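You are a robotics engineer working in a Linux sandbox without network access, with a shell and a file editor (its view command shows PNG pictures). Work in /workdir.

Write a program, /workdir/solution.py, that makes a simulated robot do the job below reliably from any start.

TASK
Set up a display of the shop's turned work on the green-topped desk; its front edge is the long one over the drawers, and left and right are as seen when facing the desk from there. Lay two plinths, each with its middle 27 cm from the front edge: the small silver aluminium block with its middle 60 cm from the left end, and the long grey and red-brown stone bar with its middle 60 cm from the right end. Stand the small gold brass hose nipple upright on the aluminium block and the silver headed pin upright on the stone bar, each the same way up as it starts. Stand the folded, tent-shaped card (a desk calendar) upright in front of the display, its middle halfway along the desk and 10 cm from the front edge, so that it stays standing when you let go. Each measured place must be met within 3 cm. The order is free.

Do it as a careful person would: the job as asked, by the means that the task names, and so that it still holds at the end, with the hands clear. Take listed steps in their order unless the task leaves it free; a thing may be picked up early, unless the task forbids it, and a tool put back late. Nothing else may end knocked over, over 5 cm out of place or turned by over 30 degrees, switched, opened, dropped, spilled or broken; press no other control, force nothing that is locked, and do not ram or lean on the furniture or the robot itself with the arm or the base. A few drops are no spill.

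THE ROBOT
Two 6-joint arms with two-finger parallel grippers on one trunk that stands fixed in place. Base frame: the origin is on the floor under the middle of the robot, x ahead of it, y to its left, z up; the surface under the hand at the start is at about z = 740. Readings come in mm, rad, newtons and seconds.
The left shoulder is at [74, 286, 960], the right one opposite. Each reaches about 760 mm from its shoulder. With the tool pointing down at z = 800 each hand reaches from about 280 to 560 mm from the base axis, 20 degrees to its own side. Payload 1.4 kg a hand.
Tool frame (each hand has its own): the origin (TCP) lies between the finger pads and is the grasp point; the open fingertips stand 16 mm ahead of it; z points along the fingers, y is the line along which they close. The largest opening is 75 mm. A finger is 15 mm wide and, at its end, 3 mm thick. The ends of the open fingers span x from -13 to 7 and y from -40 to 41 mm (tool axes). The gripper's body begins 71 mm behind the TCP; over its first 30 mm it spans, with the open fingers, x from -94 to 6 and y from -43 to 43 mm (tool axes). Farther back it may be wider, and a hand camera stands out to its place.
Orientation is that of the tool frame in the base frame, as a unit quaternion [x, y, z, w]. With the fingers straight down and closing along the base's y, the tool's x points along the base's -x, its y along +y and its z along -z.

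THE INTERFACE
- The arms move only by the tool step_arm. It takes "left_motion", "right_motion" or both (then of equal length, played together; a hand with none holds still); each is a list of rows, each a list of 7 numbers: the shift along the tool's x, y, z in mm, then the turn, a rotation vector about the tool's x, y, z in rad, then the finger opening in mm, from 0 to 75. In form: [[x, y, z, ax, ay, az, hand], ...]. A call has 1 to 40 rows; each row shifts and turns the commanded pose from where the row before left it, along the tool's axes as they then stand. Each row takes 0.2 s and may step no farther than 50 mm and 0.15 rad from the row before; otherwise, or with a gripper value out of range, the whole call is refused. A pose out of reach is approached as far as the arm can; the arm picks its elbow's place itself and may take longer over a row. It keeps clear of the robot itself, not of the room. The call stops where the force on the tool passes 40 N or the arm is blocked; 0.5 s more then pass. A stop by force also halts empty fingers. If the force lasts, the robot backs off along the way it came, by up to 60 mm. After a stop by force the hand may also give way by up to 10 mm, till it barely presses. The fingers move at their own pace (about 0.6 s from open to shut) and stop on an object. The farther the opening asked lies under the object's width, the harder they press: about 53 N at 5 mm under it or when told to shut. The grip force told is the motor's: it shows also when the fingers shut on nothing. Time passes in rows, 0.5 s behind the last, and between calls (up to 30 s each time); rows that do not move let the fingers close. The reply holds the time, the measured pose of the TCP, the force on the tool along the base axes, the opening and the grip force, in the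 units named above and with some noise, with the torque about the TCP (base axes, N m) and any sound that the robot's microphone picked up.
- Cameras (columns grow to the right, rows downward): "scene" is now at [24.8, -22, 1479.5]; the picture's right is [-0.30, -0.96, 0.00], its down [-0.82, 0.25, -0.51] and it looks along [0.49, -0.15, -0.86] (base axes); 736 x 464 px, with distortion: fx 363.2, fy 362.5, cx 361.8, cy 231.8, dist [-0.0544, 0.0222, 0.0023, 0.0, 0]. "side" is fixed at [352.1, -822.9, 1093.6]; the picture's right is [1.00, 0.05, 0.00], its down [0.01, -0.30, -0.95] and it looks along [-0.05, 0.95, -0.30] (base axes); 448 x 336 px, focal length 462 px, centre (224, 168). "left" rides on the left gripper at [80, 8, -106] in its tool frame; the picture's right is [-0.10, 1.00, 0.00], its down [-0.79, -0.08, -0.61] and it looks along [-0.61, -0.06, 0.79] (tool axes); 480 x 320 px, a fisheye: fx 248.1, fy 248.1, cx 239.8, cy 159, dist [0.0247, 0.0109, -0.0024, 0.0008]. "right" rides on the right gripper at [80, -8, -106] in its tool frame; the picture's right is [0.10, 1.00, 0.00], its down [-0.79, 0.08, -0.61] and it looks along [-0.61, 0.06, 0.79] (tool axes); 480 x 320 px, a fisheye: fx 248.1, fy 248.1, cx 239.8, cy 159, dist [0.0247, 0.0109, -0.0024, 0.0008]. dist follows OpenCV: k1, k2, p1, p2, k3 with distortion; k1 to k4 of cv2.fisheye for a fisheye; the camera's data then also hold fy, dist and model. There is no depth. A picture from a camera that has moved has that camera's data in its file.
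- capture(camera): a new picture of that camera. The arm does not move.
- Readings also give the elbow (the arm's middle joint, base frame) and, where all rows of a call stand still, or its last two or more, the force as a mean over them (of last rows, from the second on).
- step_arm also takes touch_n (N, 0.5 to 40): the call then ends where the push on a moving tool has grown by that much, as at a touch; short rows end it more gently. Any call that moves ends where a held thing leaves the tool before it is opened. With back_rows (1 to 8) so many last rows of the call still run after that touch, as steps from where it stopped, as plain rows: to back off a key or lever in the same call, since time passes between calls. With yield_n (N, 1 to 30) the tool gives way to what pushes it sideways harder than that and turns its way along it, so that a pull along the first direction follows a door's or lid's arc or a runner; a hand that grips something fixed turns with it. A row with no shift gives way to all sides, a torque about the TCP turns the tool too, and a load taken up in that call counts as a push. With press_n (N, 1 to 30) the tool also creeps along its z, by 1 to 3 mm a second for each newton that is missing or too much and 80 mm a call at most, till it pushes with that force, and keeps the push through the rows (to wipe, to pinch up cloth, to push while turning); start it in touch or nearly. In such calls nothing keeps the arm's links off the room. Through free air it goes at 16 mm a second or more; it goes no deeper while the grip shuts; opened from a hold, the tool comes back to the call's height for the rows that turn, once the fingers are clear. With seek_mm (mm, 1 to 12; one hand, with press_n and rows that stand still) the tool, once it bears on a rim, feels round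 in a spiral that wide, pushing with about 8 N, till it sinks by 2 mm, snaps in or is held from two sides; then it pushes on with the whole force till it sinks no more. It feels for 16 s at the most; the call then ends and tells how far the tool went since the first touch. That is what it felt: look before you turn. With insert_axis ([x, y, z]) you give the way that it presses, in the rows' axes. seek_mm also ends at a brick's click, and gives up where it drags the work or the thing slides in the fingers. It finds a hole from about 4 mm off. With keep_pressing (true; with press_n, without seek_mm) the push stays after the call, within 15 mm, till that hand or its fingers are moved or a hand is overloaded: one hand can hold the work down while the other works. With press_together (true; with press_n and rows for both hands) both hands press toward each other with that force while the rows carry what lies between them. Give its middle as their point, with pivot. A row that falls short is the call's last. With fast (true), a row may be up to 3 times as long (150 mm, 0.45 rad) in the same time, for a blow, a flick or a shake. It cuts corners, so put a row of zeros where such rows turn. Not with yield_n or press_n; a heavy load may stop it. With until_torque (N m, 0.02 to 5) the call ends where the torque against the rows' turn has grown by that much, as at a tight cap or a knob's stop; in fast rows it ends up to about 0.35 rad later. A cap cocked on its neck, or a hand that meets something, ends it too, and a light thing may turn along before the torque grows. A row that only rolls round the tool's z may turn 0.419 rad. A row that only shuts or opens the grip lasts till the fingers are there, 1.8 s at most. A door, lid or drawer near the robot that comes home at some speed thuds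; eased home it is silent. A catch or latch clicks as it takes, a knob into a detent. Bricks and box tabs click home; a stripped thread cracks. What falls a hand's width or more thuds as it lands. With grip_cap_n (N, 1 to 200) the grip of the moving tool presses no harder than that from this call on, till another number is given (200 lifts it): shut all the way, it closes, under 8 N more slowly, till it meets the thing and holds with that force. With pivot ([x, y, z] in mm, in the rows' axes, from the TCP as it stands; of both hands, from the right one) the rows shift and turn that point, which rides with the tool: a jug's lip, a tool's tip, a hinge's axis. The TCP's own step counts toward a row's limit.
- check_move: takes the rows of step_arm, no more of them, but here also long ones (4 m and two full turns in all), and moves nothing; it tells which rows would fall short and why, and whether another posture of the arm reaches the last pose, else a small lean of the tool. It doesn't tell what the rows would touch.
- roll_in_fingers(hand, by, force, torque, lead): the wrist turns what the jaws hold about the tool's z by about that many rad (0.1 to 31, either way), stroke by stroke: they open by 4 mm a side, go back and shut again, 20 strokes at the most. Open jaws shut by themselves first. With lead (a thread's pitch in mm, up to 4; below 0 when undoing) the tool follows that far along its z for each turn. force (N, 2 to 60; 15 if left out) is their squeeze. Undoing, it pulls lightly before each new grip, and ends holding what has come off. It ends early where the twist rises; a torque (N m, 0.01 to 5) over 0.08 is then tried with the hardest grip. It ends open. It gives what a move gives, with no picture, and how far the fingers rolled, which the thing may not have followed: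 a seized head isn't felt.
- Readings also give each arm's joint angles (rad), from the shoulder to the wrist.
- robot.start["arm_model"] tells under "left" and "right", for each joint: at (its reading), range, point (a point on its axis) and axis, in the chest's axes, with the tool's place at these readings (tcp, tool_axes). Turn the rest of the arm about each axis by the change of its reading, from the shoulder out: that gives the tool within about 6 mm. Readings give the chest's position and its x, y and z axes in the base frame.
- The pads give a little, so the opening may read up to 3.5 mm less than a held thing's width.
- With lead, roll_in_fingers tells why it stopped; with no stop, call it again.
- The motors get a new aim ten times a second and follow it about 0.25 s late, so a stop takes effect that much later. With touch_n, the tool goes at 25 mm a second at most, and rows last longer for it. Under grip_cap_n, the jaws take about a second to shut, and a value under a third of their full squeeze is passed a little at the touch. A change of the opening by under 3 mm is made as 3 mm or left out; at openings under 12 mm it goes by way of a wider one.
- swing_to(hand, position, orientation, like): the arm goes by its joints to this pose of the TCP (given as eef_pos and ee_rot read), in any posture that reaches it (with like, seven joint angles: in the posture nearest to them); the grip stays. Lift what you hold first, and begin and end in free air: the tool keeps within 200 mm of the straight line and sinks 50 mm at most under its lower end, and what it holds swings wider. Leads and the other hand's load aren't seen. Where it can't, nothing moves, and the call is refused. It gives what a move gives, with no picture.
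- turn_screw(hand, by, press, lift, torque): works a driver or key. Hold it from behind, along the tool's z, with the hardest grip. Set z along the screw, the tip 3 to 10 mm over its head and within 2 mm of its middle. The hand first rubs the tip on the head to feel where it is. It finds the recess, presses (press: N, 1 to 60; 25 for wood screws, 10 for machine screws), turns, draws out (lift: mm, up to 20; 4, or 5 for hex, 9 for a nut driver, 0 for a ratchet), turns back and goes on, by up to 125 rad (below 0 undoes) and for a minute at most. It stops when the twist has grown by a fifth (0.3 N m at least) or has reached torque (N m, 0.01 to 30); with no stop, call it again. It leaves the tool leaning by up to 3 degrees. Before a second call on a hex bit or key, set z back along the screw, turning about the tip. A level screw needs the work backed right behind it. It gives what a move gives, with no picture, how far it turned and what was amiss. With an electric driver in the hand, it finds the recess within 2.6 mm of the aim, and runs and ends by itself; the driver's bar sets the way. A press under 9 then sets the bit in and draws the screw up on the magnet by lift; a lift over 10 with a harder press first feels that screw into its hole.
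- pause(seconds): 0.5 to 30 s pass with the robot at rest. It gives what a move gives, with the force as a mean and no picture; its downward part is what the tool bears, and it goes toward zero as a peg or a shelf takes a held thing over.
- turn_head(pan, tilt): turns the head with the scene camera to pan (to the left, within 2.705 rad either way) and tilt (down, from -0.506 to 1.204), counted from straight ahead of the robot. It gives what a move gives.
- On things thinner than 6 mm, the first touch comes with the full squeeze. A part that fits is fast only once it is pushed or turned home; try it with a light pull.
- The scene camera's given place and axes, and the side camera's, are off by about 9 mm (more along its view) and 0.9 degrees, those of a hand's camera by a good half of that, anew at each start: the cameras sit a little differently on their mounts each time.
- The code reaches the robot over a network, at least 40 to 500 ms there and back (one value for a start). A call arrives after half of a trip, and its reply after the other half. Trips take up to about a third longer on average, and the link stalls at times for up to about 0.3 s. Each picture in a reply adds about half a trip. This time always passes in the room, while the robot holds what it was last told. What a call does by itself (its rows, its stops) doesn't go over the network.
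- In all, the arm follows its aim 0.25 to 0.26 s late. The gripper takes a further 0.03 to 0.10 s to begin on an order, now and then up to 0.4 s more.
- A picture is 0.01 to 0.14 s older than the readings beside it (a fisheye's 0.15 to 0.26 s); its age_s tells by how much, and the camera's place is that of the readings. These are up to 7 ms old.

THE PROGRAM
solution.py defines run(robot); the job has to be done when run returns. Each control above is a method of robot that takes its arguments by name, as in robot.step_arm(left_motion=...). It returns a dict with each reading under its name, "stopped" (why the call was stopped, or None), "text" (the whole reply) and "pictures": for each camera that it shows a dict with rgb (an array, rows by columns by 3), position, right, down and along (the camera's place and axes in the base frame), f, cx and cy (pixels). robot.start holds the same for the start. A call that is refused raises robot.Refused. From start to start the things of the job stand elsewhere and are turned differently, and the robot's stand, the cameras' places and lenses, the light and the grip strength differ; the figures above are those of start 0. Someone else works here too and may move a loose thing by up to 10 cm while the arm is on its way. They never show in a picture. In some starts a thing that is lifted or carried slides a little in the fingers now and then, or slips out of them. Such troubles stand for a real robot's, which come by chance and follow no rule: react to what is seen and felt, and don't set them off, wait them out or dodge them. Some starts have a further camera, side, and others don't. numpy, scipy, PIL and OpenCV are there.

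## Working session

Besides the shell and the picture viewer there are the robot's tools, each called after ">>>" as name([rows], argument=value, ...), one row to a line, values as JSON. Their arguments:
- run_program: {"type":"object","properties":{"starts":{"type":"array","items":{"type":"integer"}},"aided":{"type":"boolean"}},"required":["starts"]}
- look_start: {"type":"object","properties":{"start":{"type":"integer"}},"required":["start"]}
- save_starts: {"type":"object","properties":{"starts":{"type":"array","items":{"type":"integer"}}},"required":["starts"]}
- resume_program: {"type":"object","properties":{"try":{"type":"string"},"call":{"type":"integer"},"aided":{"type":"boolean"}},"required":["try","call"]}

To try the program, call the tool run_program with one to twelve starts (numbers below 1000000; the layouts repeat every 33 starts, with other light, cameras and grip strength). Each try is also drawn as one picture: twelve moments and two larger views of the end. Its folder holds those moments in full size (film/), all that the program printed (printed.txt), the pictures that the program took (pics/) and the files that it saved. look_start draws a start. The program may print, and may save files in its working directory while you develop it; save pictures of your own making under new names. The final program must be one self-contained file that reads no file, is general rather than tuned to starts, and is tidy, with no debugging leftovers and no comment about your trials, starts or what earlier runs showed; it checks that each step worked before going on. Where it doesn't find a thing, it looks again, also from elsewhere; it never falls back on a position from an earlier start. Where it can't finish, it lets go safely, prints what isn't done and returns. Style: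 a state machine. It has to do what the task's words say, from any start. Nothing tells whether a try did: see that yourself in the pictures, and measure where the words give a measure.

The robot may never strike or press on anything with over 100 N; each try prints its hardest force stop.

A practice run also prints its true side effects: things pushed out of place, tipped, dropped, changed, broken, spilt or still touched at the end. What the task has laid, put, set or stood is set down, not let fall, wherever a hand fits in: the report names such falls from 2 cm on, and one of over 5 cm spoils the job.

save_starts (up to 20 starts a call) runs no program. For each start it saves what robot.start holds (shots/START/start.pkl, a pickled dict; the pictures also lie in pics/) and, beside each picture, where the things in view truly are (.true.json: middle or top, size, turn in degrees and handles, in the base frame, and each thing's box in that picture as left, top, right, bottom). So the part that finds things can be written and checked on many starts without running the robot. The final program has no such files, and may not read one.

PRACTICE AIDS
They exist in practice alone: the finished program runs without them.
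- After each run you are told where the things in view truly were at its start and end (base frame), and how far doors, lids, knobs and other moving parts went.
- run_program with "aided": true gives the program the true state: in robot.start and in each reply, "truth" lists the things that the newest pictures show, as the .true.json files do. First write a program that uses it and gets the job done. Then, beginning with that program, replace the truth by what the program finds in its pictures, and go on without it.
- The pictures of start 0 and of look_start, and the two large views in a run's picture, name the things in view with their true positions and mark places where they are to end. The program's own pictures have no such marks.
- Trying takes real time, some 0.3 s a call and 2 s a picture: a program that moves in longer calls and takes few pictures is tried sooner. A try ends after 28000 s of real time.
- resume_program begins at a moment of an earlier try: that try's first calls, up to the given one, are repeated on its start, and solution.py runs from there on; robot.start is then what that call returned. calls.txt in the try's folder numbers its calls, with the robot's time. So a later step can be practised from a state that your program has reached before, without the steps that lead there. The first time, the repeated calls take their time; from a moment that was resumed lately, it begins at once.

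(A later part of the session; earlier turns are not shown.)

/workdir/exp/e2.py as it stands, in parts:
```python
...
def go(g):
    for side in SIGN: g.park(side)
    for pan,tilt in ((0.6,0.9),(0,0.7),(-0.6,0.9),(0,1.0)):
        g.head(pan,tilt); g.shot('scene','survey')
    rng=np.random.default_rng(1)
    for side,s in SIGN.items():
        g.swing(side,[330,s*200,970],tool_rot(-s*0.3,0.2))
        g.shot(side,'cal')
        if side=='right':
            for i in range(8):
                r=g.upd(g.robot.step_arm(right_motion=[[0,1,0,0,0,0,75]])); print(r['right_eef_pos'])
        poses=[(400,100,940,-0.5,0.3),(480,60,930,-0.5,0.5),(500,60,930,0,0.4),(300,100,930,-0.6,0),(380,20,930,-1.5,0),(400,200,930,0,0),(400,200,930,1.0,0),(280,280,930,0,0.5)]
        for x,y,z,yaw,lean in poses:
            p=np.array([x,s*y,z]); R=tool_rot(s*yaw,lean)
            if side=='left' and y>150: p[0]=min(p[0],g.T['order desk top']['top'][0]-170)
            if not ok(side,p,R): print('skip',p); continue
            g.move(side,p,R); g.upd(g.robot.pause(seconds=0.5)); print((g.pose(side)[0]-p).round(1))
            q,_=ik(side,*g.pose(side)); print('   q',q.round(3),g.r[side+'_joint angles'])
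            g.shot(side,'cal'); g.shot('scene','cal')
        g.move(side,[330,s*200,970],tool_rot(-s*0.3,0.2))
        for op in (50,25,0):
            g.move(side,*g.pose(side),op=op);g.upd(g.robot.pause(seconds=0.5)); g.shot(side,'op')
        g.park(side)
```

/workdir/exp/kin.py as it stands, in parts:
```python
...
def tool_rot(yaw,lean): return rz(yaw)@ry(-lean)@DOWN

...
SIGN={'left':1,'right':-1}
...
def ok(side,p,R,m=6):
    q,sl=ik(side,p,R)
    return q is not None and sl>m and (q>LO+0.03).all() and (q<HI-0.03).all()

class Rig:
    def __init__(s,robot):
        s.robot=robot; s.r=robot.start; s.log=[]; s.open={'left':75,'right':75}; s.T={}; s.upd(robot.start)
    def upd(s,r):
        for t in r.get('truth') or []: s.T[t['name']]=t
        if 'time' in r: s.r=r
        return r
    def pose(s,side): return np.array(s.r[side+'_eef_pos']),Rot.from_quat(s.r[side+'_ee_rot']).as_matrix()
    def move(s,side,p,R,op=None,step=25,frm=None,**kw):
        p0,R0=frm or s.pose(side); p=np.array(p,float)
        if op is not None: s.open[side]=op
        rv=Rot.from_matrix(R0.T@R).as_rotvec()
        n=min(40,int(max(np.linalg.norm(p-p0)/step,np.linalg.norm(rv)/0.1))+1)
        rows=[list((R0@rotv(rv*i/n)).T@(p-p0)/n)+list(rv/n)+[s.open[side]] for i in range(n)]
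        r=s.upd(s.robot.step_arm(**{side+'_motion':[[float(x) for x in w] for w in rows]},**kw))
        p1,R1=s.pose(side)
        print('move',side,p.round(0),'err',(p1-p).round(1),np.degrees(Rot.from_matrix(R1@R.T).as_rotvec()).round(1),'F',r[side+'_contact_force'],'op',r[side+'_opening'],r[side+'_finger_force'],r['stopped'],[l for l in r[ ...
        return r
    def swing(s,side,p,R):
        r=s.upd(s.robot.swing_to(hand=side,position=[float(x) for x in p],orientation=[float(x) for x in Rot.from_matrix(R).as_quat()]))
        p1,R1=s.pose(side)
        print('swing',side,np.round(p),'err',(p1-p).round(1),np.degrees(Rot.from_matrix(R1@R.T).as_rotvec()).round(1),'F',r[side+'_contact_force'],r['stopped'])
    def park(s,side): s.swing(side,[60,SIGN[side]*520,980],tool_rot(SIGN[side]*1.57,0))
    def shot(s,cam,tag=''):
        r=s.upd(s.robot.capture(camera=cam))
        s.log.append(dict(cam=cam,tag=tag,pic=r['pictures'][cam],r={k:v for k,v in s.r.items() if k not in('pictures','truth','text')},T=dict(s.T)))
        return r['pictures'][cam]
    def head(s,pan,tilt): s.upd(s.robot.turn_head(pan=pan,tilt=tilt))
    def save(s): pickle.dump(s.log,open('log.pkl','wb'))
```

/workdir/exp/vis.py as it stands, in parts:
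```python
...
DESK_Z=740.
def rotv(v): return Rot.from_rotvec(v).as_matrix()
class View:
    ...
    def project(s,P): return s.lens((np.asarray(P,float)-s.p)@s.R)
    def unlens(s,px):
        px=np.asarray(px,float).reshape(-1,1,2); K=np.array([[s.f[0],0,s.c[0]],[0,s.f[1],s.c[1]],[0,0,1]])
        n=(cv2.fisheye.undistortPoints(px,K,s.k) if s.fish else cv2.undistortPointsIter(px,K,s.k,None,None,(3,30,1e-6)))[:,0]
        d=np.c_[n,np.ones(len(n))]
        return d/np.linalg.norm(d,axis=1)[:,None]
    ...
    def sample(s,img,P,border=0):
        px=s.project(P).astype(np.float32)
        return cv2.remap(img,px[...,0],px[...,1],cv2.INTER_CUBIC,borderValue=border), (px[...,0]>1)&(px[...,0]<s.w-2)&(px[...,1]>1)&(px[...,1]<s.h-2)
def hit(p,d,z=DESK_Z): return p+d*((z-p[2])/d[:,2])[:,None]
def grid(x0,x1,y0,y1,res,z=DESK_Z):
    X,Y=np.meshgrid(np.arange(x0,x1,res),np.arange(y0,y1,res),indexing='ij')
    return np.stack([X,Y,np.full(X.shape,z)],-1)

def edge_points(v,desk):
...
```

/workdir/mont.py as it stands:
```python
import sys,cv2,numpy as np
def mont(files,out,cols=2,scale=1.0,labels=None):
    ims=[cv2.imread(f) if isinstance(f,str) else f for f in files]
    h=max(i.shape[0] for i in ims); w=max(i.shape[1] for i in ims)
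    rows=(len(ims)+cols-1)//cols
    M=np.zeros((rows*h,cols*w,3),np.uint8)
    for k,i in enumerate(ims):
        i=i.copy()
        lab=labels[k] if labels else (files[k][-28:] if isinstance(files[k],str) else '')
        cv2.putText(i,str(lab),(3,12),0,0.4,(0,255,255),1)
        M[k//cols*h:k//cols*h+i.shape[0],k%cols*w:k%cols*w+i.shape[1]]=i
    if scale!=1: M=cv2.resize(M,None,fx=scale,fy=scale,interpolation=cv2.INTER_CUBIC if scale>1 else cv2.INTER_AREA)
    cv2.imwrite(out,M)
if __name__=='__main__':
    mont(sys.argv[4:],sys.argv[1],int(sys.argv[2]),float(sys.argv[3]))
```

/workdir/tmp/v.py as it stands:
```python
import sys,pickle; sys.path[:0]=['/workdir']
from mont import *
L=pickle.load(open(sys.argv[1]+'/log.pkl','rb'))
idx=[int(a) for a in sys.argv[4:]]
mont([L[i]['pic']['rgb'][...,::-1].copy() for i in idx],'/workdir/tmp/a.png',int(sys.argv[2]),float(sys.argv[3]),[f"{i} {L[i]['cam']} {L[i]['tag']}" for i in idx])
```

```bash
cd /workdir; cat >> exp/vis.py <<'E'

RES=1.5
X0,X1,Y0,Y1=150,1000,-800,800
G=grid(X0,X1,Y0,Y1,RES)
def texture(v,G=G):
    rgb=v.rgb.astype(np.float32)
    if v.fish: rgb=cv2.GaussianBlur(rgb,(0,0),0.8)
    I,okk=v.sample(rgb,G)
    L=np.log(I.clip(0)+8)
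    Ls=cv2.GaussianBlur(L,(0,0),1.5)
    m=okk&(Ls[...,1]-Ls[...,0]>0.02)&(Ls[...,1]-Ls[...,2]>0.0)&(Ls[...,1]-.5*(Ls[...,0]+Ls[...,2])>0.05)
    Q=G-v.p; d=np.linalg.norm(Q,axis=-1)
    m&=(d*d/(v.p[2]-DESK_Z)/v.f[0]<6)&(Q@v.R[:,2]>0.2*d)
    m=cv2.erode(cv2.morphologyEx(m.astype(np.uint8),cv2.MORPH_CLOSE,np.ones((5,5))),np.ones((7,7))).astype(np.float32)
    g=L.mean(-1)
    def blur(a,s): return cv2.GaussianBlur(a*m,(0,0),s)/(cv2.GaussianBlur(m,(0,0),s)+1e-4)
    t=(blur(g,1.2 if v.fish else 0.8)-blur(g,6))*m
    return t,m
def match(A,mA,B,mB,half,search,step):
    # patches of A looked for in B
    out=[]
    cover=cv2.boxFilter(mA,-1,(2*half+1,2*half+1)); coverB=cv2.boxFilter(mB,-1,(2*half+1,2*half+1))
    Bp=np.pad(B,search)
    for i in range(half,A.shape[0]-half,step):
        for j in range(half,A.shape[1]-half,step):
            if cover[i,j]<0.7 or coverB[i,j]<0.4: continue
            c=cv2.matchTemplate(Bp[i-half:i+half+2*search+1,j-half:j+half+2*search+1],A[i-half:i+half+1,j-half:j+half+1],cv2.TM_CCORR_NORMED)
            a,b=np.unravel_index(c.argmax(),c.shape)
            if c[a,b]<0.4 or min(a,b)==0 or max(a,b)==2*search: continue
            da=(c[a-1,b]-c[a+1,b])/(2*(c[a-1,b]+c[a+1,b]-2*c[a,b])-1e-9); db=(c[a,b-1]-c[a,b+1])/(2*(c[a,b-1]+c[a,b+1]-2*c[a,b])-1e-9)
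            out.append((i,j,i+a+da-search,j+b+db-search,c[a,b]))
    o=np.array(out).reshape(-1,5)
    f=lambda a: np.c_[X0+a[:,0]*RES,Y0+a[:,1]*RES,np.full(len(a),DESK_Z)]
    return f(o[:,:2]),f(o[:,2:4]),o[:,4]
def calib2(V):
    x=np.zeros(6)
    for search in (20,4):
        T=[texture(v) for v in V]; obs=[]
        for i in range(len(V)):
            for j in range(i):
                a,b,c=match(*T[i],*T[j],20,search,30)
                obs.append((V[i],V[i].unlens(V[i].project(a)),V[j],V[j].unlens(V[j].project(b))))
        def res(x):
            for v in V: v.R=v.R0@rotv(x[:3]); v.p=v.p0+v.R0@x[3:6]
            return np.concatenate([x[:3]/.01,x[3:]/7]+[(hit(a.p,d@a.R.T)-hit(b.p,e@b.R.T))[:,:2].ravel() for a,d,b,e in obs])
        x=least_squares(res,x,loss='cauchy',f_scale=search/4,x_scale=[.01]*3+[5]*3).x
        r=res(x)[6:]
    return x,np.median(np.abs(r)),len(r)//2
def fuse(V):
    T=[texture(v) for v in V]; m=sum(t[1] for t in T)
    return sum(t[0] for t in T)/np.maximum(m,1),(m>0).astype(np.float32)
def register(v,M):
    for half,search,step,tol in ((20,40,14,8),(16,8,10,2),(16,3,10,1)):
        a,b,c=match(*texture(v),*M,half,search,step)
        if len(a)<6: return None
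        d=v.unlens(v.project(a))
        R,p=v.R,v.p
        def res(x,sel=slice(None)):
            e=b[sel]-(p+x[3:]); e/=np.linalg.norm(e,axis=1)[:,None]
            return ((d[sel]@(rotv(x[:3])@R).T-e)*250)
        sel=slice(None)
        if search>10:
            e=b-p; e/=np.linalg.norm(e,axis=1)[:,None]; dw=d@R.T; rng=np.random.default_rng(0); sel=np.zeros(len(a),bool)
            for _ in range(200):
                k=rng.choice(len(a),2,replace=False); r=Rot.align_vectors(e[k],dw[k])[0]
                inl=np.linalg.norm(r.apply(dw)-e,axis=1)<0.025
                if inl.sum()>sel.sum(): sel=inl
        x=least_squares(lambda x:np.r_[res(x,sel).ravel(),x[3:]/20],np.zeros(6),loss='cauchy',f_scale=tol,x_scale=[.01]*3+[3]*3).x
        v.R=rotv(x[:3])@R; v.p=p+x[3:]
        r=np.linalg.norm(res(x),axis=1)
    return len(r),(r<1.5).sum(),np.median(r),np.median(c)
E
cat > tmp/t.py <<'E'
import sys,pickle,time; sys.path[:0]=['/workdir','/workdir/exp']
from vis import *
np.set_printoptions(precision=1,suppress=True,linewidth=170)
out=[]
for s in range(3):
    L=pickle.load(open(f'runs/004_start{s}/log.pkl','rb'))
    V=[View(l['pic']) for l in L if l['tag']=='survey']
    top=L[0]['T']['order desk top']['top']
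    t=time.time();x,m,n=calib2(V); print(np.degrees(x[:3]).round(2).tolist(),x[3:],m,n,time.time()-t)
    d=[top[0]-330,top[0]+320,top[1]-700,top[1]+700,0]
    print([(e,round(float(np.median(hit(v.p,r@v.R.T)[:,e//2])-d[e]),1)) for v in V[::3] for e,r in edge_points(v,d)])
    M=fuse(V)
    if s==2: cv2.imwrite('tmp/a.png',(128+M[0]*1000).clip(0,255)[::-1,::-1])
    for l in L:
        if l['cam'] in('left','right'):
            v=View(l['pic']); q=register(v,M); side=l['cam']
            p=np.array(l['r'][side+'_eef_pos']); R=Rot.from_quat(l['r'][side+'_ee_rot']).as_matrix()
            dR=v.R@v.R0.T; tp=v.p+dR@(p-v.p0)
            out.append((s,side,l['r'][side+'_joint angles'],p,R,v.p0,v.R0,v.p,v.R,q))
            print(s,side[0],p.round(0),'dcam',v.p-v.p0,'dtcp',tp-p,'tool',R.T@(tp-p),'rot',np.degrees(Rot.from_matrix(dR).as_rotvec()),'tool',R.T@np.degrees(Rot.from_matrix(dR).as_rotvec()),q and np.round(q,2).tolist())
pickle.dump(out,open('tmp/reg.pkl','wb'))
E
python3 tmp/t.py
```

```text
[-0.05, -0.1, 0.16] [10.6 -2.3 -6.3] 0.24239892793775653 751 1.2883965969085693
[(0, 5.0), (1, 4.0), (3, 19.0), (0, 5.0), (1, 3.5), (2, 1.0)]
0 l [329. 200. 970.] dcam [-5.3  4.6 12.1] dtcp [-9.2  7.   7.4] tool [ 9.1  4.  -9.4] rot [-1.4  3.5  3. ] tool [ 1.7  3.  -3.4] [510.0, 497.0, 0.26, 0.76]
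0 l [397. 101. 941.] dcam [-6.3  9.5 10.1] dtcp [-9.3 12.4  4.8] tool [12.1  6.4 -8.7] rot [-0.8  4.   2.7] tool [ 1.7  3.1 -3.3] [626.0, 609.0, 0.3, 0.8]
0 l [478.  58. 932.] dcam [-9.8  8.9  6.6] dtcp [-12.1  11.1   0.5] tool [13.7  3.9 -8. ] rot [-1.1  4.1  1.9] tool [ 1.7  3.1 -3. ] [599.0, 583.0, 0.28, 0.82]
0 l [503.  57. 932.] dcam [-6.9  3.5  9. ] dtcp [-10.8   5.8   2.5] tool [ 8.9  5.7 -6.6] rot [-1.4  3.5  2. ] tool [ 0.5  3.4 -2.4] [723.0, 711.0, 0.27, 0.85]
0 l [303. 100. 925.] dcam [-2.2  8.7 12.4] dtcp [-4.9 12.9  9.2] tool [11.3  8.2 -8.9] rot [0.4 2.9 3.4] tool [ 1.3  2.6 -3.4] [328.0, 322.0, 0.27, 0.8]
0 l [378.  20. 936.] dcam [ 0.2 16.4  9.3] dtcp [-1.2 18.5  7.8] tool [18.5  0.2 -8. ] rot [1.2 3.3 3.4] tool [ 3.1  1.4 -3.4] [473.0, 465.0, 0.28, 0.79]
0 l [400. 198. 926.] dcam [ 0.2  0.3 15.2] dtcp [-5.4  2.1 11.4] tool [  5.7   2.2 -11.2] rot [-1.1  3.1  3.1] tool [ 1.2  3.1 -3.1] [580.0, 559.0, 0.26, 0.79]
0 l [400. 200. 930.] dcam [ 7.  -2.2 13.7] dtcp [-1.2 -2.4 10.1] tool [  2.7  -0.3 -10.1] rot [-1.4  2.6  3. ] tool [-1.4  2.6 -3. ] [373.0, 345.0, 0.26, 0.81]
0 l [280. 280. 932.] dcam [-8.5 -1.4  5.8] dtcp [-11.3  -0.5   0. ] tool [ 9.9 -0.3 -5.5] rot [-3.   2.9  1.9] tool [ 1.7  3.  -3.1] [282.0, 262.0, 0.3, 0.75]
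0 l [328. 202. 969.] dcam [-5.8  5.3 11.1] dtcp [-9.5  7.7  6.6] tool [ 9.7  4.6 -8.8] rot [-1.4  3.4  3. ] tool [ 1.7  2.9 -3.4] [512.0, 495.0, 0.32, 0.76]
0 l [328. 202. 968.] dcam [-6.6  5.2 10.7] dtcp [-10.    7.7   6.3] tool [10.3  4.4 -8.6] rot [-1.4  3.3  3. ] tool [ 1.7  2.8 -3.4] [511.0, 500.0, 0.29, 0.75]
0 l [328. 202. 968.] dcam [-6.2  4.9 11.1] dtcp [-9.8  7.4  6.5] tool [ 9.9  4.2 -8.8] rot [-1.4  3.4  3. ] tool [ 1.7  2.8 -3.4] [572.0, 559.0, 0.26, 0.76]
0 r [ 328. -201.  970.] dcam [ 0.5  0.5 -2.6] dtcp [ 1.2  0.2 -2. ] tool [-0.8 -0.1  2.2] rot [-1.9 -1.2  1.7] tool [ 1.8 -0.5 -2.1] [828.0, 818.0, 0.25, 0.83]
0 r [ 400. -101.  942.] dcam [ 1.1  1.6 -2.5] dtcp [ 1.8  0.8 -2.3] tool [-1.2 -0.1  2.8] rot [-2.2 -1.5  1.4] tool [ 2.1 -0.3 -2.1] [662.0, 658.0, 0.24, 0.85]
0 r [478. -58. 932.] dcam [ 0.3  2.7 -2.6] dtcp [ 0.4  2.4 -2.6] tool [-0.1  1.9  3. ] rot [-2.3 -1.5  1.1] tool [ 1.9 -0.2 -2.3] [491.0, 480.0, 0.31, 0.82]
0 r [503. -57. 931.] dcam [ 0.2  3.3 -4.5] dtcp [ 1.2  3.6 -2.6] tool [-0.1  3.6  2.9] rot [-2.4 -1.2  1.5] tool [ 1.6 -1.1 -2.4] [677.0, 667.0, 0.34, 0.83]
0 r [ 303. -100.  925.] dcam [ 0.7  1.4 -4. ] dtcp [ 2.5  0.5 -3.4] tool [-2.4 -0.9  3.3] rot [-1.7 -1.9  2. ] tool [ 2.4 -0.7 -2. ] [674.0, 660.0, 0.2, 0.84]
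0 r [379. -20. 937.] dcam [2.9 3.9 1.6] dtcp [ 2.9  0.6 -0.8] tool [-0.8 -2.8  0.9] rot [-1.7 -1.4  2. ] tool [ 1.5  1.6 -2. ] [249.0, 241.0, 0.27, 0.83]
0 r [ 400. -198.  925.] dcam [-0.3  2.5 -4.2] dtcp [ 1.   2.1 -3.3] tool [-1.1  2.1  3.2] rot [-1.9 -0.9  2.3] tool [ 1.9 -0.9 -2.3] [798.0, 780.0, 0.29, 0.85]
0 r [ 400. -199.  930.] dcam [-2.6  3.3 -7.6] dtcp [ 1.4  1.4 -4.5] tool [0.4 2.  4.5] rot [-2.1 -0.8  2.3] tool [ 0.5 -2.2 -2.3] [672.0, 664.0, 0.29, 0.84]
0 r [ 279. -280.  931.] dcam [ 0.3  0.2 -3.6] dtcp [ 0.9  0.3 -2.2] tool [0.3 0.3 2.4] rot [-2.4 -0.8  1.1] tool [ 1.5 -0.8 -2.1] [697.0, 679.0, 0.3, 0.81]
0 r [ 331. -202.  969.] dcam [ 0.4  0.7 -2.7] dtcp [ 1.3 -0.1 -2.1] tool [-0.7 -0.5  2.3] rot [-2.2 -1.2  1.5] tool [ 2.1 -0.6 -2. ] [834.0, 828.0, 0.26, 0.82]
0 r [ 330. -201.  970.] dcam [ 0.3  1.  -3.3] dtcp [ 1.3  0.2 -2.6] tool [-0.8 -0.1  2.8] rot [-2.2 -1.3  1.5] tool [ 2.1 -0.6 -2. ] [864.0, 856.0, 0.25, 0.84]
0 r [ 330. -200.  969.] dcam [ 0.5  0.7 -2.9] dtcp [ 1.3  0.  -2.3] tool [-0.8 -0.4  2.5] rot [-2.1 -1.2  1.6] tool [ 2.  -0.6 -2. ] [939.0, 932.0, 0.26, 0.83]
[-0.08, 0.01, -0.96] [ 7.8 13.1 -9.3] 0.2154377321561185 1206 1.519547939300537
[(0, 5.0), (1, 4.0), (3, -0.0), (0, 5.5), (1, 4.5), (2, 1.0), (3, -0.5)]
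1 l [327. 201. 970.] dcam [0.2 0.1 2. ] dtcp [-0.7  2.9 -0.1] tool [ 1.6  2.6 -0.2] rot [ 2.6  0.3 -0.7] tool [-2.2  1.1  1.2] [954.0, 944.0, 0.27, 0.81]
1 l [400. 102. 942.] dcam [1.2 1.4 1.1] dtcp [ 0.9  4.8 -1.6] tool [1.9 4.6 1.1] rot [ 2.9 -0.  -0.4] tool [-2.3  1.3  1.2] [877.0, 862.0, 0.29, 0.81]
1 l [479.  58. 930.] dcam [0.2 0.9 0.3] dtcp [-0.2  3.5 -3.2] tool [3.1 2.9 1.9] rot [ 3.   0.1 -0.3] tool [-2.2  1.5  1.5] [788.0, 781.0, 0.3, 0.82]
1 l [502.  58. 932.] dcam [-0.3 -1.  -1.2] dtcp [-0.6  1.3 -2.1] tool [1.4 1.3 1.7] rot [ 3.   0.2 -0.6] tool [-2.5  0.3  1.8] [657.0, 650.0, 0.27, 0.84]
1 l [302.  98. 926.] dcam [3.3 0.5 1.1] dtcp [ 3.6  4.6 -0.5] tool [-0.4  5.8  0.5] rot [ 2.8 -0.6 -1. ] tool [-2.6  1.   1. ] [719.0, 712.0, 0.28, 0.84]
1 l [378.  20. 936.] dcam [ 4.6 -0.2  3.6] dtcp [ 4.7  5.2 -0.3] tool [4.9 5.1 0.3] rot [ 2.9 -0.8 -1. ] tool [-1.   2.8  1. ] [723.0, 708.0, 0.26, 0.83]
1 l [361. 200. 926.] dcam [ 1.4 -1.2  1.2] dtcp [0.3 1.4 0.3] tool [-0.3  1.4 -0.3] rot [ 2.4  0.5 -1.4] tool [-2.4  0.6  1.4] [784.0, 777.0, 0.27, 0.84]
1 l [359. 198. 930.] dcam [-0.3 -2.9 -2.7] dtcp [-0.2  0.1 -0.8] tool [-0.   0.2  0.8] rot [ 2.3  0.8 -1.3] tool [-1.8 -1.5  1.3] [593.0, 573.0, 0.28, 0.83]
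1 l [280. 280. 932.] dcam [-2.  -1.2 -0.1] dtcp [-2.9  0.7 -2.1] tool [3.6 0.7 0.4] rot [ 2.3  0.9 -0.2] tool [-2.   0.8  1.3] [444.0, 426.0, 0.26, 0.8]
1 l [329. 203. 968.] dcam [0.5 0.8 1.8] dtcp [-0.3  3.9 -0.2] tool [ 1.5  3.7 -0.1] rot [ 2.6  0.3 -0.6] tool [-2.2  1.1  1.1] [937.0, 930.0, 0.26, 0.8]
1 l [329. 202. 968.] dcam [0.4 0.7 1.8] dtcp [-0.5  3.8 -0.3] tool [ 1.6  3.5 -0. ] rot [ 2.6  0.3 -0.6] tool [-2.2  1.1  1.1] [872.0, 868.0, 0.29, 0.83]
1 l [329. 202. 968.] dcam [0.6 0.8 2. ] dtcp [-0.3  3.9 -0.2] tool [ 1.5  3.6 -0.1] rot [ 2.6  0.4 -0.6] tool [-2.2  1.1  1.1] [868.0, 864.0, 0.29, 0.83]
1 r [ 328. -200.  969.] dcam [  5.  -11.2   2.6] dtcp [ 1.1 -8.4 -0.1] tool [ 1.4 -8.3 -0.3] rot [-3.2  0.3  5. ] tool [ 1.9  1.3 -5.5] [783.0, 752.0, 0.36, 0.8]
1 r [ 401. -102.  942.] dcam [  7.6 -11.7   2.4] dtcp [  3.4 -10.1  -1.2] tool [  2.1 -10.5   0.7] rot [-4.  -0.3  4.6] tool [ 2.2  1.6 -5.5] [758.0, 730.0, 0.37, 0.78]
1 r [479. -60. 932.] dcam [  6.7 -10.6   0.7] dtcp [ 2.6 -8.3 -3.7] tool [ 3.3 -8.5  2.5] rot [-4.8 -0.6  4.1] tool [ 2.   1.7 -5.8] [565.0, 518.0, 0.45, 0.77]
1 r [501. -57. 931.] dcam [  1.4 -10.9  -0.6] dtcp [-0.2 -7.6 -2.7] tool [ 1.3 -7.6  2.3] rot [-5.   0.6  4.5] tool [ 2.7  0.7 -6.1] [663.0, 628.0, 0.36, 0.84]
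1 r [ 302. -102.  924.] dcam [ 11.1 -10.3   2.7] dtcp [  7.1 -10.4   0.5] tool [ -0.2 -12.6  -0.3] rot [-3.  -0.3  5.3] tool [ 2.7  1.4 -5.3] [738.0, 714.0, 0.28, 0.85]
1 r [379. -21. 937.] dcam [16.9  0.1  4.1] dtcp [10.7 -5.5  0.3] tool [  4.7 -11.   -0.3] rot [-2.8 -0.6  5.3] tool [ 0.7  2.7 -5.4] [547.0, 508.0, 0.42, 0.79]
1 r [ 399. -195.  924.] dcam [ 3.5 -9.2  2.8] dtcp [ 0.6 -5.9  1.1] tool [-0.4 -5.9 -1.1] rot [-2.2  1.   5.7] tool [ 2.3  1.  -5.7] [690.0, 655.0, 0.35, 0.82]
1 r [ 401. -200.  930.] dcam [-8.3 -2.6 -1.1] dtcp [-5.5 -1.8 -0.1] tool [ 1.4 -5.6  0.1] rot [-2.3  1.7  5.7] tool [ 2.7 -1.  -5.7] [843.0, 812.0, 0.3, 0.86]
1 r [ 279. -281.  932.] dcam [ -0.2 -10.5  -0.1] dtcp [-2.2 -6.  -3.4] tool [ 3.5 -6.   2. ] rot [-4.2  1.2  4.1] tool [ 1.6  1.2 -5.6] [727.0, 698.0, 0.34, 0.81]
1 r [ 328. -202.  969.] dcam [  4.9 -11.9   2.4] dtcp [ 1.2 -9.2 -0.3] tool [ 1.6 -9.2  0. ] rot [-3.3  0.3  4.9] tool [ 2.   1.2 -5.4] [796.0, 759.0, 0.34, 0.81]
1 r [ 328. -202.  969.] dcam [  5.2 -11.6   2.5] dtcp [ 1.4 -9.  -0.3] tool [ 1.4 -9.1  0. ] rot [-3.3  0.3  4.9] tool [ 2.   1.3 -5.4] [840.0, 802.0, 0.34, 0.81]
1 r [ 328. -202.  969.] dcam [  5.2 -11.5   2.5] dtcp [ 1.4 -8.9 -0.3] tool [ 1.3 -8.9  0. ] rot [-3.3  0.4  4.9] tool [ 2.   1.3 -5.5] [912.0, 875.0, 0.33, 0.82]
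[-0.45, 0.33, -0.11] [  2.   -6.9 -17.1] 0.5097314045145964 17 0.6593220233917236
[(0, 3.5), (1, 43.5), (3, 3.0), (0, 3.0), (1, 6.0), (2, -3.0), (3, -2.0)]
2 l [329. 200. 970.] dcam [0. 0. 0.] dtcp [0. 0. 0.] tool [0. 0. 0.] rot [0. 0. 0.] tool [0. 0. 0.] None
2 l [397. 102. 939.] dcam [0. 0. 0.] dtcp [0. 0. 0.] tool [ 0.  0. -0.] rot [0. 0. 0.] tool [0. 0. 0.] None
2 l [480.  57. 933.] dcam [0. 0. 0.] dtcp [0. 0. 0.] tool [0. 0. 0.] rot [0. 0. 0.] tool [0. 0. 0.] None
2 l [503.  58. 933.] dcam [0. 0. 0.] dtcp [0. 0. 0.] tool [-0.  0.  0.] rot [0. 0. 0.] tool [0. 0. 0.] None
2 l [304.  99. 926.] dcam [0. 0. 0.] dtcp [0. 0. 0.] tool [0. 0. 0.] rot [0. 0. 0.] tool [0. 0. 0.] None
2 l [379.  22. 936.] dcam [0. 0. 0.] dtcp [ 0. -0.  0.] tool [-0. -0.  0.] rot [0. 0. 0.] tool [0. 0. 0.] None
2 l [398. 198. 924.] dcam [0. 0. 0.] dtcp [0. 0. 0.] tool [0. 0. 0.] rot [0. 0. 0.] tool [0. 0. 0.] None
2 l [401. 199. 930.] dcam [0. 0. 0.] dtcp [0. 0. 0.] tool [0. 0. 0.] rot [0. 0. 0.] tool [0. 0. 0.] None
2 l [279. 280. 932.] dcam [0. 0. 0.] dtcp [0. 0. 0.] tool [-0. -0.  0.] rot [0. 0. 0.] tool [0. 0. 0.] None
2 l [329. 201. 970.] dcam [0. 0. 0.] dtcp [0. 0. 0.] tool [-0.  0.  0.] rot [0. 0. 0.] tool [0. 0. 0.] None
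2 l [329. 201. 970.] dcam [0. 0. 0.] dtcp [ 0.  0. -0.] tool [-0.  0.  0.] rot [0. 0. 0.] tool [0. 0. 0.] None
2 l [329. 201. 970.] dcam [0. 0. 0.] dtcp [0. 0. 0.] tool [-0.  0.  0.] rot [0. 0. 0.] tool [0. 0. 0.] None
2 r [ 328. -201.  970.] dcam [  8.4  11.8 -15.5] dtcp [  9.3  10.1 -15.2] tool [-8.6  6.8 17.3] rot [ 0.6  0.1 -1.6] tool [-0.2 -0.1  1.7] [31.0, 31.0, 0.37, 0.54]
2 r [ 399. -100.  941.] dcam [-5.4  4.1  4.8] dtcp [-3.7 -0.7  3.5] tool [ 2.4  1.1 -4.4] rot [-0.7  0.4 -2.4] tool [1.1 0.7 2.2] [46.0, 44.0, 0.34, 0.55]
2 r [481. -58. 931.] dcam [ 0.6  4.7 -1.6] dtcp [ 1.4  2.4 -2.8] tool [-0.8  1.4  3.6] rot [-0.1  0.6 -1.2] tool [0.4 0.6 1.2] [67.0, 66.0, 0.34, 0.64]
2 r [500. -59. 931.] dcam [ 6.3  2.2 -0.8] dtcp [ 5.3 -0.7 -2.9] tool [-3.7 -0.8  4.7] rot [-0.   1.1 -1.5] tool [0.6 1.1 1.3] [60.0, 59.0, 0.44, 0.62]
2 r [304. -98. 926.] dcam [ 9.7 -2.6 -6.2] dtcp [ 9.1 -3.3 -6.9] tool [-5.9 -7.6  6.9] rot [ 0.2  0.8 -1. ] tool [-0.6  0.6  1. ] [53.0, 53.0, 0.39, 0.55]
2 r [376. -22. 935.] dcam [0. 0. 0.] dtcp [ 0. -0.  0.] tool [ 0. -0. -0.] rot [0. 0. 0.] tool [0. 0. 0.] None
2 r [ 402. -197.  925.] dcam [ 7.1  5.  -3.8] dtcp [ 5.8  2.8 -4.9] tool [-6.   2.8  4.7] rot [-0.   0.8 -1.6] tool [-0.   0.8  1.6] [57.0, 57.0, 0.23, 0.54]
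2 r [ 399. -200.  931.] dcam [0. 0. 0.] dtcp [0. 0. 0.] tool [0. 0. 0.] rot [0. 0. 0.] tool [0. 0. 0.] None
2 r [ 281. -280.  932.] dcam [0. 0. 0.] dtcp [0. 0. 0.] tool [0. 0. 0.] rot [0. 0. 0.] tool [0. 0. 0.] None
2 r [ 328. -200.  969.] dcam [ 37.6 -24.5  15.8] dtcp [ 25.5 -22.    5.5] tool [-18.8 -28.4  -1.6] rot [ 3.6  8.4 -2.2] tool [-5.3  7.   3.3] [43.0, 42.0, 0.44, 0.55]
2 r [ 328. -200.  969.] dcam [1.  1.2 9.8] dtcp [-0.1 -2.5  7.3] tool [-0.7 -2.4 -7.3] rot [-0.1  1.6 -2.2] tool [0.1 1.5 2.2] [67.0, 66.0, 0.42, 0.53]
2 r [ 328. -200.  969.] dcam [-0.1  4.2 10. ] dtcp [-0.7  0.1  7.8] tool [-1.   0.2 -7.8] rot [-0.4  1.2 -2.2] tool [0.5 1.3 2.1] [69.0, 68.0, 0.39, 0.53][ WARN:0@37.626] global loadsave.cpp:1063 imwrite_ Unsupported depth image for selected encoder is fallbacked to CV_8U.
```

View /workdir/tmp/a.png

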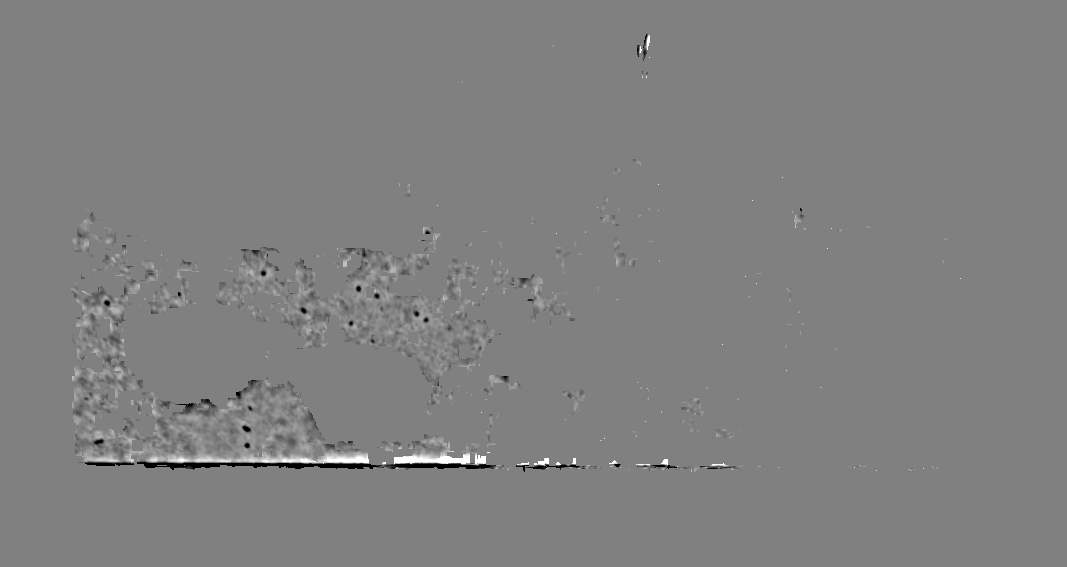

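```bash
cd /workdir; python3 - <<'E'
s=open('exp/kin.py').read()
s=s.replace("p0,R0=frm or s.pose(side); p=np.array(p,float)","p0,R0=s.cmd[side]; p=np.array(p,float)")
s=s.replace("        p1,R1=s.pose(side)\n        print('move'","        p1,R1=s.pose(side); s.cmd[side]=(p1,R1) if r['stopped'] else (p,R)\n        print('move'")
s=s.replace("        p1,R1=s.pose(side)\n        print('swing'","        p1,R1=s.pose(side); s.cmd[side]=(np.array(p,float),R)\n        print('swing'")
s=s.replace("s.T={}; s.upd(robot.start)","s.T={}; s.upd(robot.start); s.cmd={k:s.pose(k) for k in SIGN}")
s=s.replace("class Rig:","import builtins\ndef print(*a): builtins.print(*a,file=open('log.txt','a'))\nclass Rig:")
open('exp/kin.py','w').write(s)
E
cat > exp/e3.py <<'E'
def run(robot):
    g=Rig(robot)
    try: go(g)
    finally: g.save()
def go(g):
    for side in SIGN: g.park(side)
    for pan,tilt in ((0.6,0.9),(0,0.7),(-0.6,0.9),(0,1.0)):
        g.head(pan,tilt); g.shot('scene','survey')
    side='right'
    g.swing(side,[330,-200,970],tool_rot(0.3,0.2))
    cam=np.array([30,0,1482.])
    # show the hand to the head camera
    p=np.array([330,20,1120.]); d=p-np.array([0,80,0])-cam; d/=np.linalg.norm(d)
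    z=np.array([0.,1,0]); z-=d*(z@d); z/=np.linalg.norm(z)
    for x in (d,np.cross(d,z),-np.cross(d,z)):
        R=np.column_stack([x,np.cross(z,x),z])
        if not ok(side,p,R): print('no',x); continue
        g.swing(side,p,R)
        for op in (75,30):
            g.move(side,p,R,op=op); g.robot.pause(seconds=0.5); g.shot('scene','hand')
        g.move(side,p,R,op=75)
    g.swing(side,[330,-200,970],tool_rot(0.3,0.2))
    for name in ('headed pin','hose nipple'):
        c=np.array(g.T[name]['centre']); yaw=math.atan2(c[1]+300,c[0]-60)
        R=tool_rot(yaw,0.4)
        for back in (120,70,35,120):
            g.move(side,c+[0,0,10]-R[:,2]*back,R); g.shot(side,name)
        
    g.park(side)
    side='left'
    g.swing(side,[330,200,970],tool_rot(-0.3,0.2))
    c=np.array(g.T['desk calendar']['centre'])
    for yaw,lean,off in ((-1.57,0,(0,0,130)),(-1.57,0,(0,100,130)),(0,0.2,(-50,0,130)),(1.0,0,(0,-140,130))):
        g.move(side,c+off,tool_rot(yaw,lean)); g.shot(side,'cal'); g.shot('side','cal')
E
cat exp/kin.py exp/e3.py > solution.py
```

```text
(no output)
```

>>> run_program(starts=[7], aided=true)

```text
start 7: the program ran to its end; ended at 72 s after 58 calls; force stops 0; side effects: none; picture: runs/005_start7/film.png
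truly, at the start (base frame, mm): aluminium block middle [286.0, -133.0, 750.0], turned 64.0 degrees; order desk top top [530.0, 0.0, 740.0], turned -90.0 degrees; oil stone middle [291.0, -313.0, 754.0], turned 90.0 degrees; hose nipple middle [460.0, -190.0, 755.0], turned 149.0 degrees; headed pin middle [411.0, -360.0, 760.0], turned 38.0 degrees; desk calendar middle [345.0, 210.0, 805.0], turned 90.0 degrees; order desk second drawer middle [381.0, -225.0, 623.0], slid to 0.0 (shut 0.0, open 335.0); handset middle [677.0, -416.0, 806.0], turned -103.0 degrees; pen middle [706.0, -175.0, 815.0], turned 29.0 degrees; pencil middle [703.0, -144.0, 829.0], turned -29.0 degrees; desk phone zero key middle [621.0, -506.0, 778.0], slid to -0.0 (shut 0.0, open 2.0); mug middle [360.0, -632.0, 787.0], turned -50.0 degrees; pen middle [729.0, -188.0, 815.0], turned 91.0 degrees; desk phone nine key middle [636.0, -529.0, 784.0], slid to -0.0 (shut 0.0, open 2.0); order desk first drawer middle [381.0, 225.0, 623.0], slid to 0.0 (shut 0.0, open 335.0); marker pen middle [733.0, -143.0, 811.0], turned 17.0 degrees
truly, at the end (base frame, mm): aluminium block middle [286.0, -133.0, 750.0], turned 64.0 degrees; order desk top top [530.0, 0.0, 740.0], turned -90.0 degrees; oil stone middle [291.0, -313.0, 754.0], turned 90.0 degrees; hose nipple middle [460.0, -190.0, 755.0], turned 149.0 degrees; headed pin middle [411.0, -360.0, 760.0], turned 38.0 degrees; desk calendar middle [345.0, 210.0, 805.0], turned 90.0 degrees; order desk first drawer middle [381.0, 225.0, 623.0], slid to 0.0 (shut 0.0, open 335.0); mug middle [360.0, -632.0, 787.0], turned -50.0 degrees; ring binder middle [680.0, 264.0, 899.0], turned -90.0 degrees; ring binder middle [680.0, 344.0, 899.0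], turned -90.0 degrees; pencil middle [703.0, -144.0, 829.0], turned -29.0 degrees; order desk second drawer middle [381.0, -225.0, 623.0], slid to 0.0 (shut 0.0, open 335.0); hole punch lever middle [350.0, 498.0, 798.0], turned to -0.0 degrees (shut 0.0, open 16.0)
truly, parts that move: order desk second drawer slides from 0 (shut) to 335 (open) mm: 0 at the start, 0 to 0 on the way, 0 at the end; desk phone zero key slides from 0 (shut) to 2 (open) mm: -0 at the start, -0 to -0 on the way, -0 at the end; desk phone nine key slides from 0 (shut) to 2 (open) mm: -0 at the start, -0 to -0 on the way, -0 at the end; order desk first drawer slides from 0 (shut) to 335 (open) mm: 0 at the start, 0 to 0 on the way, 0 at the end; hole punch lever turns from 0 (shut) to 16 (open) degrees: -0 at the start, -0 to -0 on the way, -0 at the end
```

```bash
cd /workdir; cut -c1-110 runs/005_start7/log.txt | tail -22; cat > tmp/t.py <<'E'
import sys,pickle,time; sys.path[:0]=['/workdir','/workdir/exp']
from vis import *
from mont import mont
L=pickle.load(open('runs/005_start7/log.pkl','rb'))
print([(i,l['cam'],l['tag']) for i,l in enumerate(L)])
V=[View(l['pic']) for l in L if l['tag']=='survey']; x,m,n=calib2(V)
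ims=[]
for l in L:
    if l['tag']=='hand':
        v=View(l['pic']); v.R=v.R0@rotv(x[:3]); v.p=v.p0+v.R0@x[3:6]
        p=np.array(l['r']['right_eef_pos']); R=Rot.from_quat(l['r']['right_ee_rot']).as_matrix()
        d=R.T@(p-v.p); k=1 if abs(d[0])>abs(d[1]) else 0
        print(-d)
        A,Z=np.meshgrid(np.arange(-140,140,.6),np.arange(-330,60,.6),indexing='ij')
        Q=np.zeros(A.shape+(3,)); Q[...,k]=A; Q[...,2]=Z
        if k==1: Q[...,0]=-44
        I,_=v.sample((255*(v.rgb/255.)**0.6).astype(np.uint8),p+Q@R.T); I=I[...,::-1].copy()
        for a in range(-100,101,50):
            for z in range(-300,51,50):
                u=(int((z+330)/.6),int((a+140)/.6)); cv2.drawMarker(I,u,(0,0,255),0,5)
                if a==-100: cv2.putText(I,str(z),u,0,.4,(0,255,255))
                if z==-300: cv2.putText(I,str(a),(0,u[1]),0,.4,(0,255,255))
        ims.append(I)
mont(ims[:3]+ims[4:5],'tmp/a.png',2)
E
python3 tmp/t.py
```

```text
move right [ 330.   20. 1120.] err [ 1.5  0.4 -0.5] [-0.1  0.1 -0.1] F [0.2, 1.0, 0.1] op 30.4 0.1 None []
move right [ 330.   20. 1120.] err [ 1.4  0.6 -0.5] [-0.1  0.1 -0.1] F [1.7, 0.9, 0.9] op 75.0 0.0 None []
no [ 7.69961846e-01 -6.93889390e-18  6.38089928e-01]
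swing right [ 330.   20. 1120.] err [-2.8 -0.3 -1.7] [-0.2  0.   0.2] F [-4.7, -1.1, -0.7] None
move right [ 330.   20. 1120.] err [-2.8 -0.3 -1.7] [-0.2  0.   0.2] F [-3.6, -1.0, -1.7] op 75.0 0.0 None []
move right [ 330.   20. 1120.] err [-2.4 -0.3 -0.7] [-0.2  0.1  0.1] F [-2.4, -0.8, -1.0] op 30.4 0.1 None []
move right [ 330.   20. 1120.] err [-2.1 -0.2 -0.6] [-0.2  0.1  0.1] F [-3.2, -1.8, -1.4] op 75.0 0.1 None []
swing right [ 330 -200  970] err [-2.1  0.6 -0.9] [0.2 0.  0.1] F [-0.2, 1.6, -0.1] None
move right [ 365. -352.  881.] err [1.1 1.4 4. ] [-0.3 -0.4  0. ] F [-2.4, 1.8, 2.0] op 75.0 0.1 None []
move right [ 384. -355.  834.] err [1.8 0.9 4.1] [-0.2 -0.3  0.1] F [-4.1, 2.8, 2.5] op 75.0 0.0 None []
move right [ 398. -358.  802.] err [-1.5  0.8  3.1] [ 0.   0.  -0.1] F [-3.3, 1.2, 2.4] op 75.0 0.0 None []
move right [ 365. -352.  881.] err [-3.  0. -5.] [ 0.2  0.8 -0.1] F [-1.4, 1.2, -3.8] op 75.0 0.1 None []
move right [ 415. -202.  876.] err [-1.2 -1.9  1.1] [ 0.1 -0.2 -0.3] F [0.5, -1.3, -0.4] op 75.0 0.2 None []
move right [ 434. -197.  829.] err [-2.1 -1.3  3.5] [ 0.1 -0.2 -0.2] F [-3.0, -2.2, 1.9] op 75.0 0.2 None []
move right [ 447. -194.  797.] err [-2.6 -1.6  1.7] [ 0.1  0.1 -0.2] F [-3.8, -1.2, 2.6] op 75.0 0.2 None []
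move right [ 415. -202.  876.] err [ 1.4 -0.9 -5.3] [-0.1  0.1 -0.1] F [4.6, 1.0, -1.8] op 75.0 0.1 None []
swing right [  60 -520  980] err [-0.7  0.8 -3.8] [ 0.8  0.3 -0.2] F [1.6, 0.6, -3.2] None
swing left [330 200 970] err [-1.7  0.3 -0.1] [-0.2  0.1 -0.3] F [-2.0, 0.9, 0.0] None
move left [345. 210. 935.] err [ 1.8 -1.4  3.9] [-0.6 -0.8  0.6] F [-0.7, -1.0, 2.0] op 75.0 0.0 None []
move left [345. 310. 935.] err [-0.9 -0.4 -0.9] [0.1 0.4 0.3] F [3.8, -1.7, 1.7] op 75.0 0.0 None []
move left [295. 210. 935.] err [0.8 0.6 0.1] [ 0.   0.3 -0.3] F [2.9, -1.1, 2.0] op 75.0 0.0 None []
move left [345.  70. 935.] err [-0.6  3.5  1.2] [ 0.1 -0.2 -0.3] F [-4.9, 3.2, -0.8] op 75.0 0.0 None []
[(0, 'scene', 'survey'), (1, 'scene', 'survey'), (2, 'scene', 'survey'), (3, 'scene', 'survey'), (4, 'scene', 'hand'), (5, 'scene', 'hand'), (6, 'scene', 'hand'), (7, 'scene', 'hand'), (8, 'right', 'headed pin'), (9, 'right', 'headed pin'), (10, 'right', 'headed pin'), (11, 'right', 'headed pin'), (12, 'right', 'hose nipple'), (13, 'right', 'hose nipple'), (14, 'right', 'hose nipple'), (15, 'right', 'hose nipple'), (16, 'left', 'cal'), (17, 'side', 'cal'), (18, 'left', 'cal'), (19, 'side', 'cal'), (20, 'left', 'cal'), (21, 'side', 'cal'), (22, 'left', 'cal'), (23, 'side', 'cal')]
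[-467.72351092   -1.58411142  -76.64427522]
[-467.58343301   -3.86862026  -75.25823295]
[ -8.32502367 466.03392181 -73.27408278]
[ -6.245089   465.46895232 -73.65777376]
```

View /workdir/tmp/a.png

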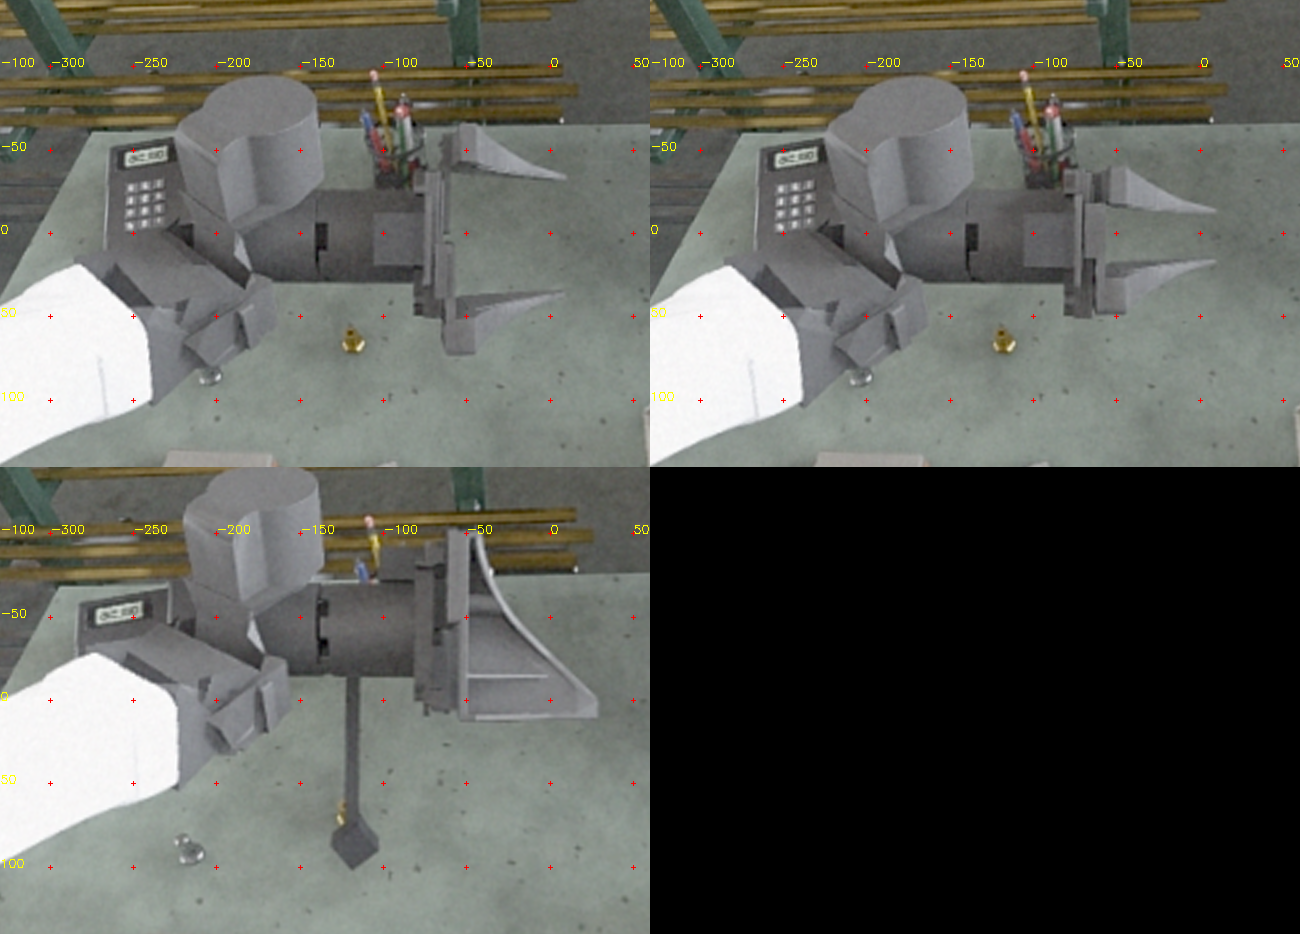

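```bash
cd /workdir; python3 tmp/v.py runs/005_start7 3 1 8 9 10 12 13 14 16 22 23
```

```text
(no output)
```

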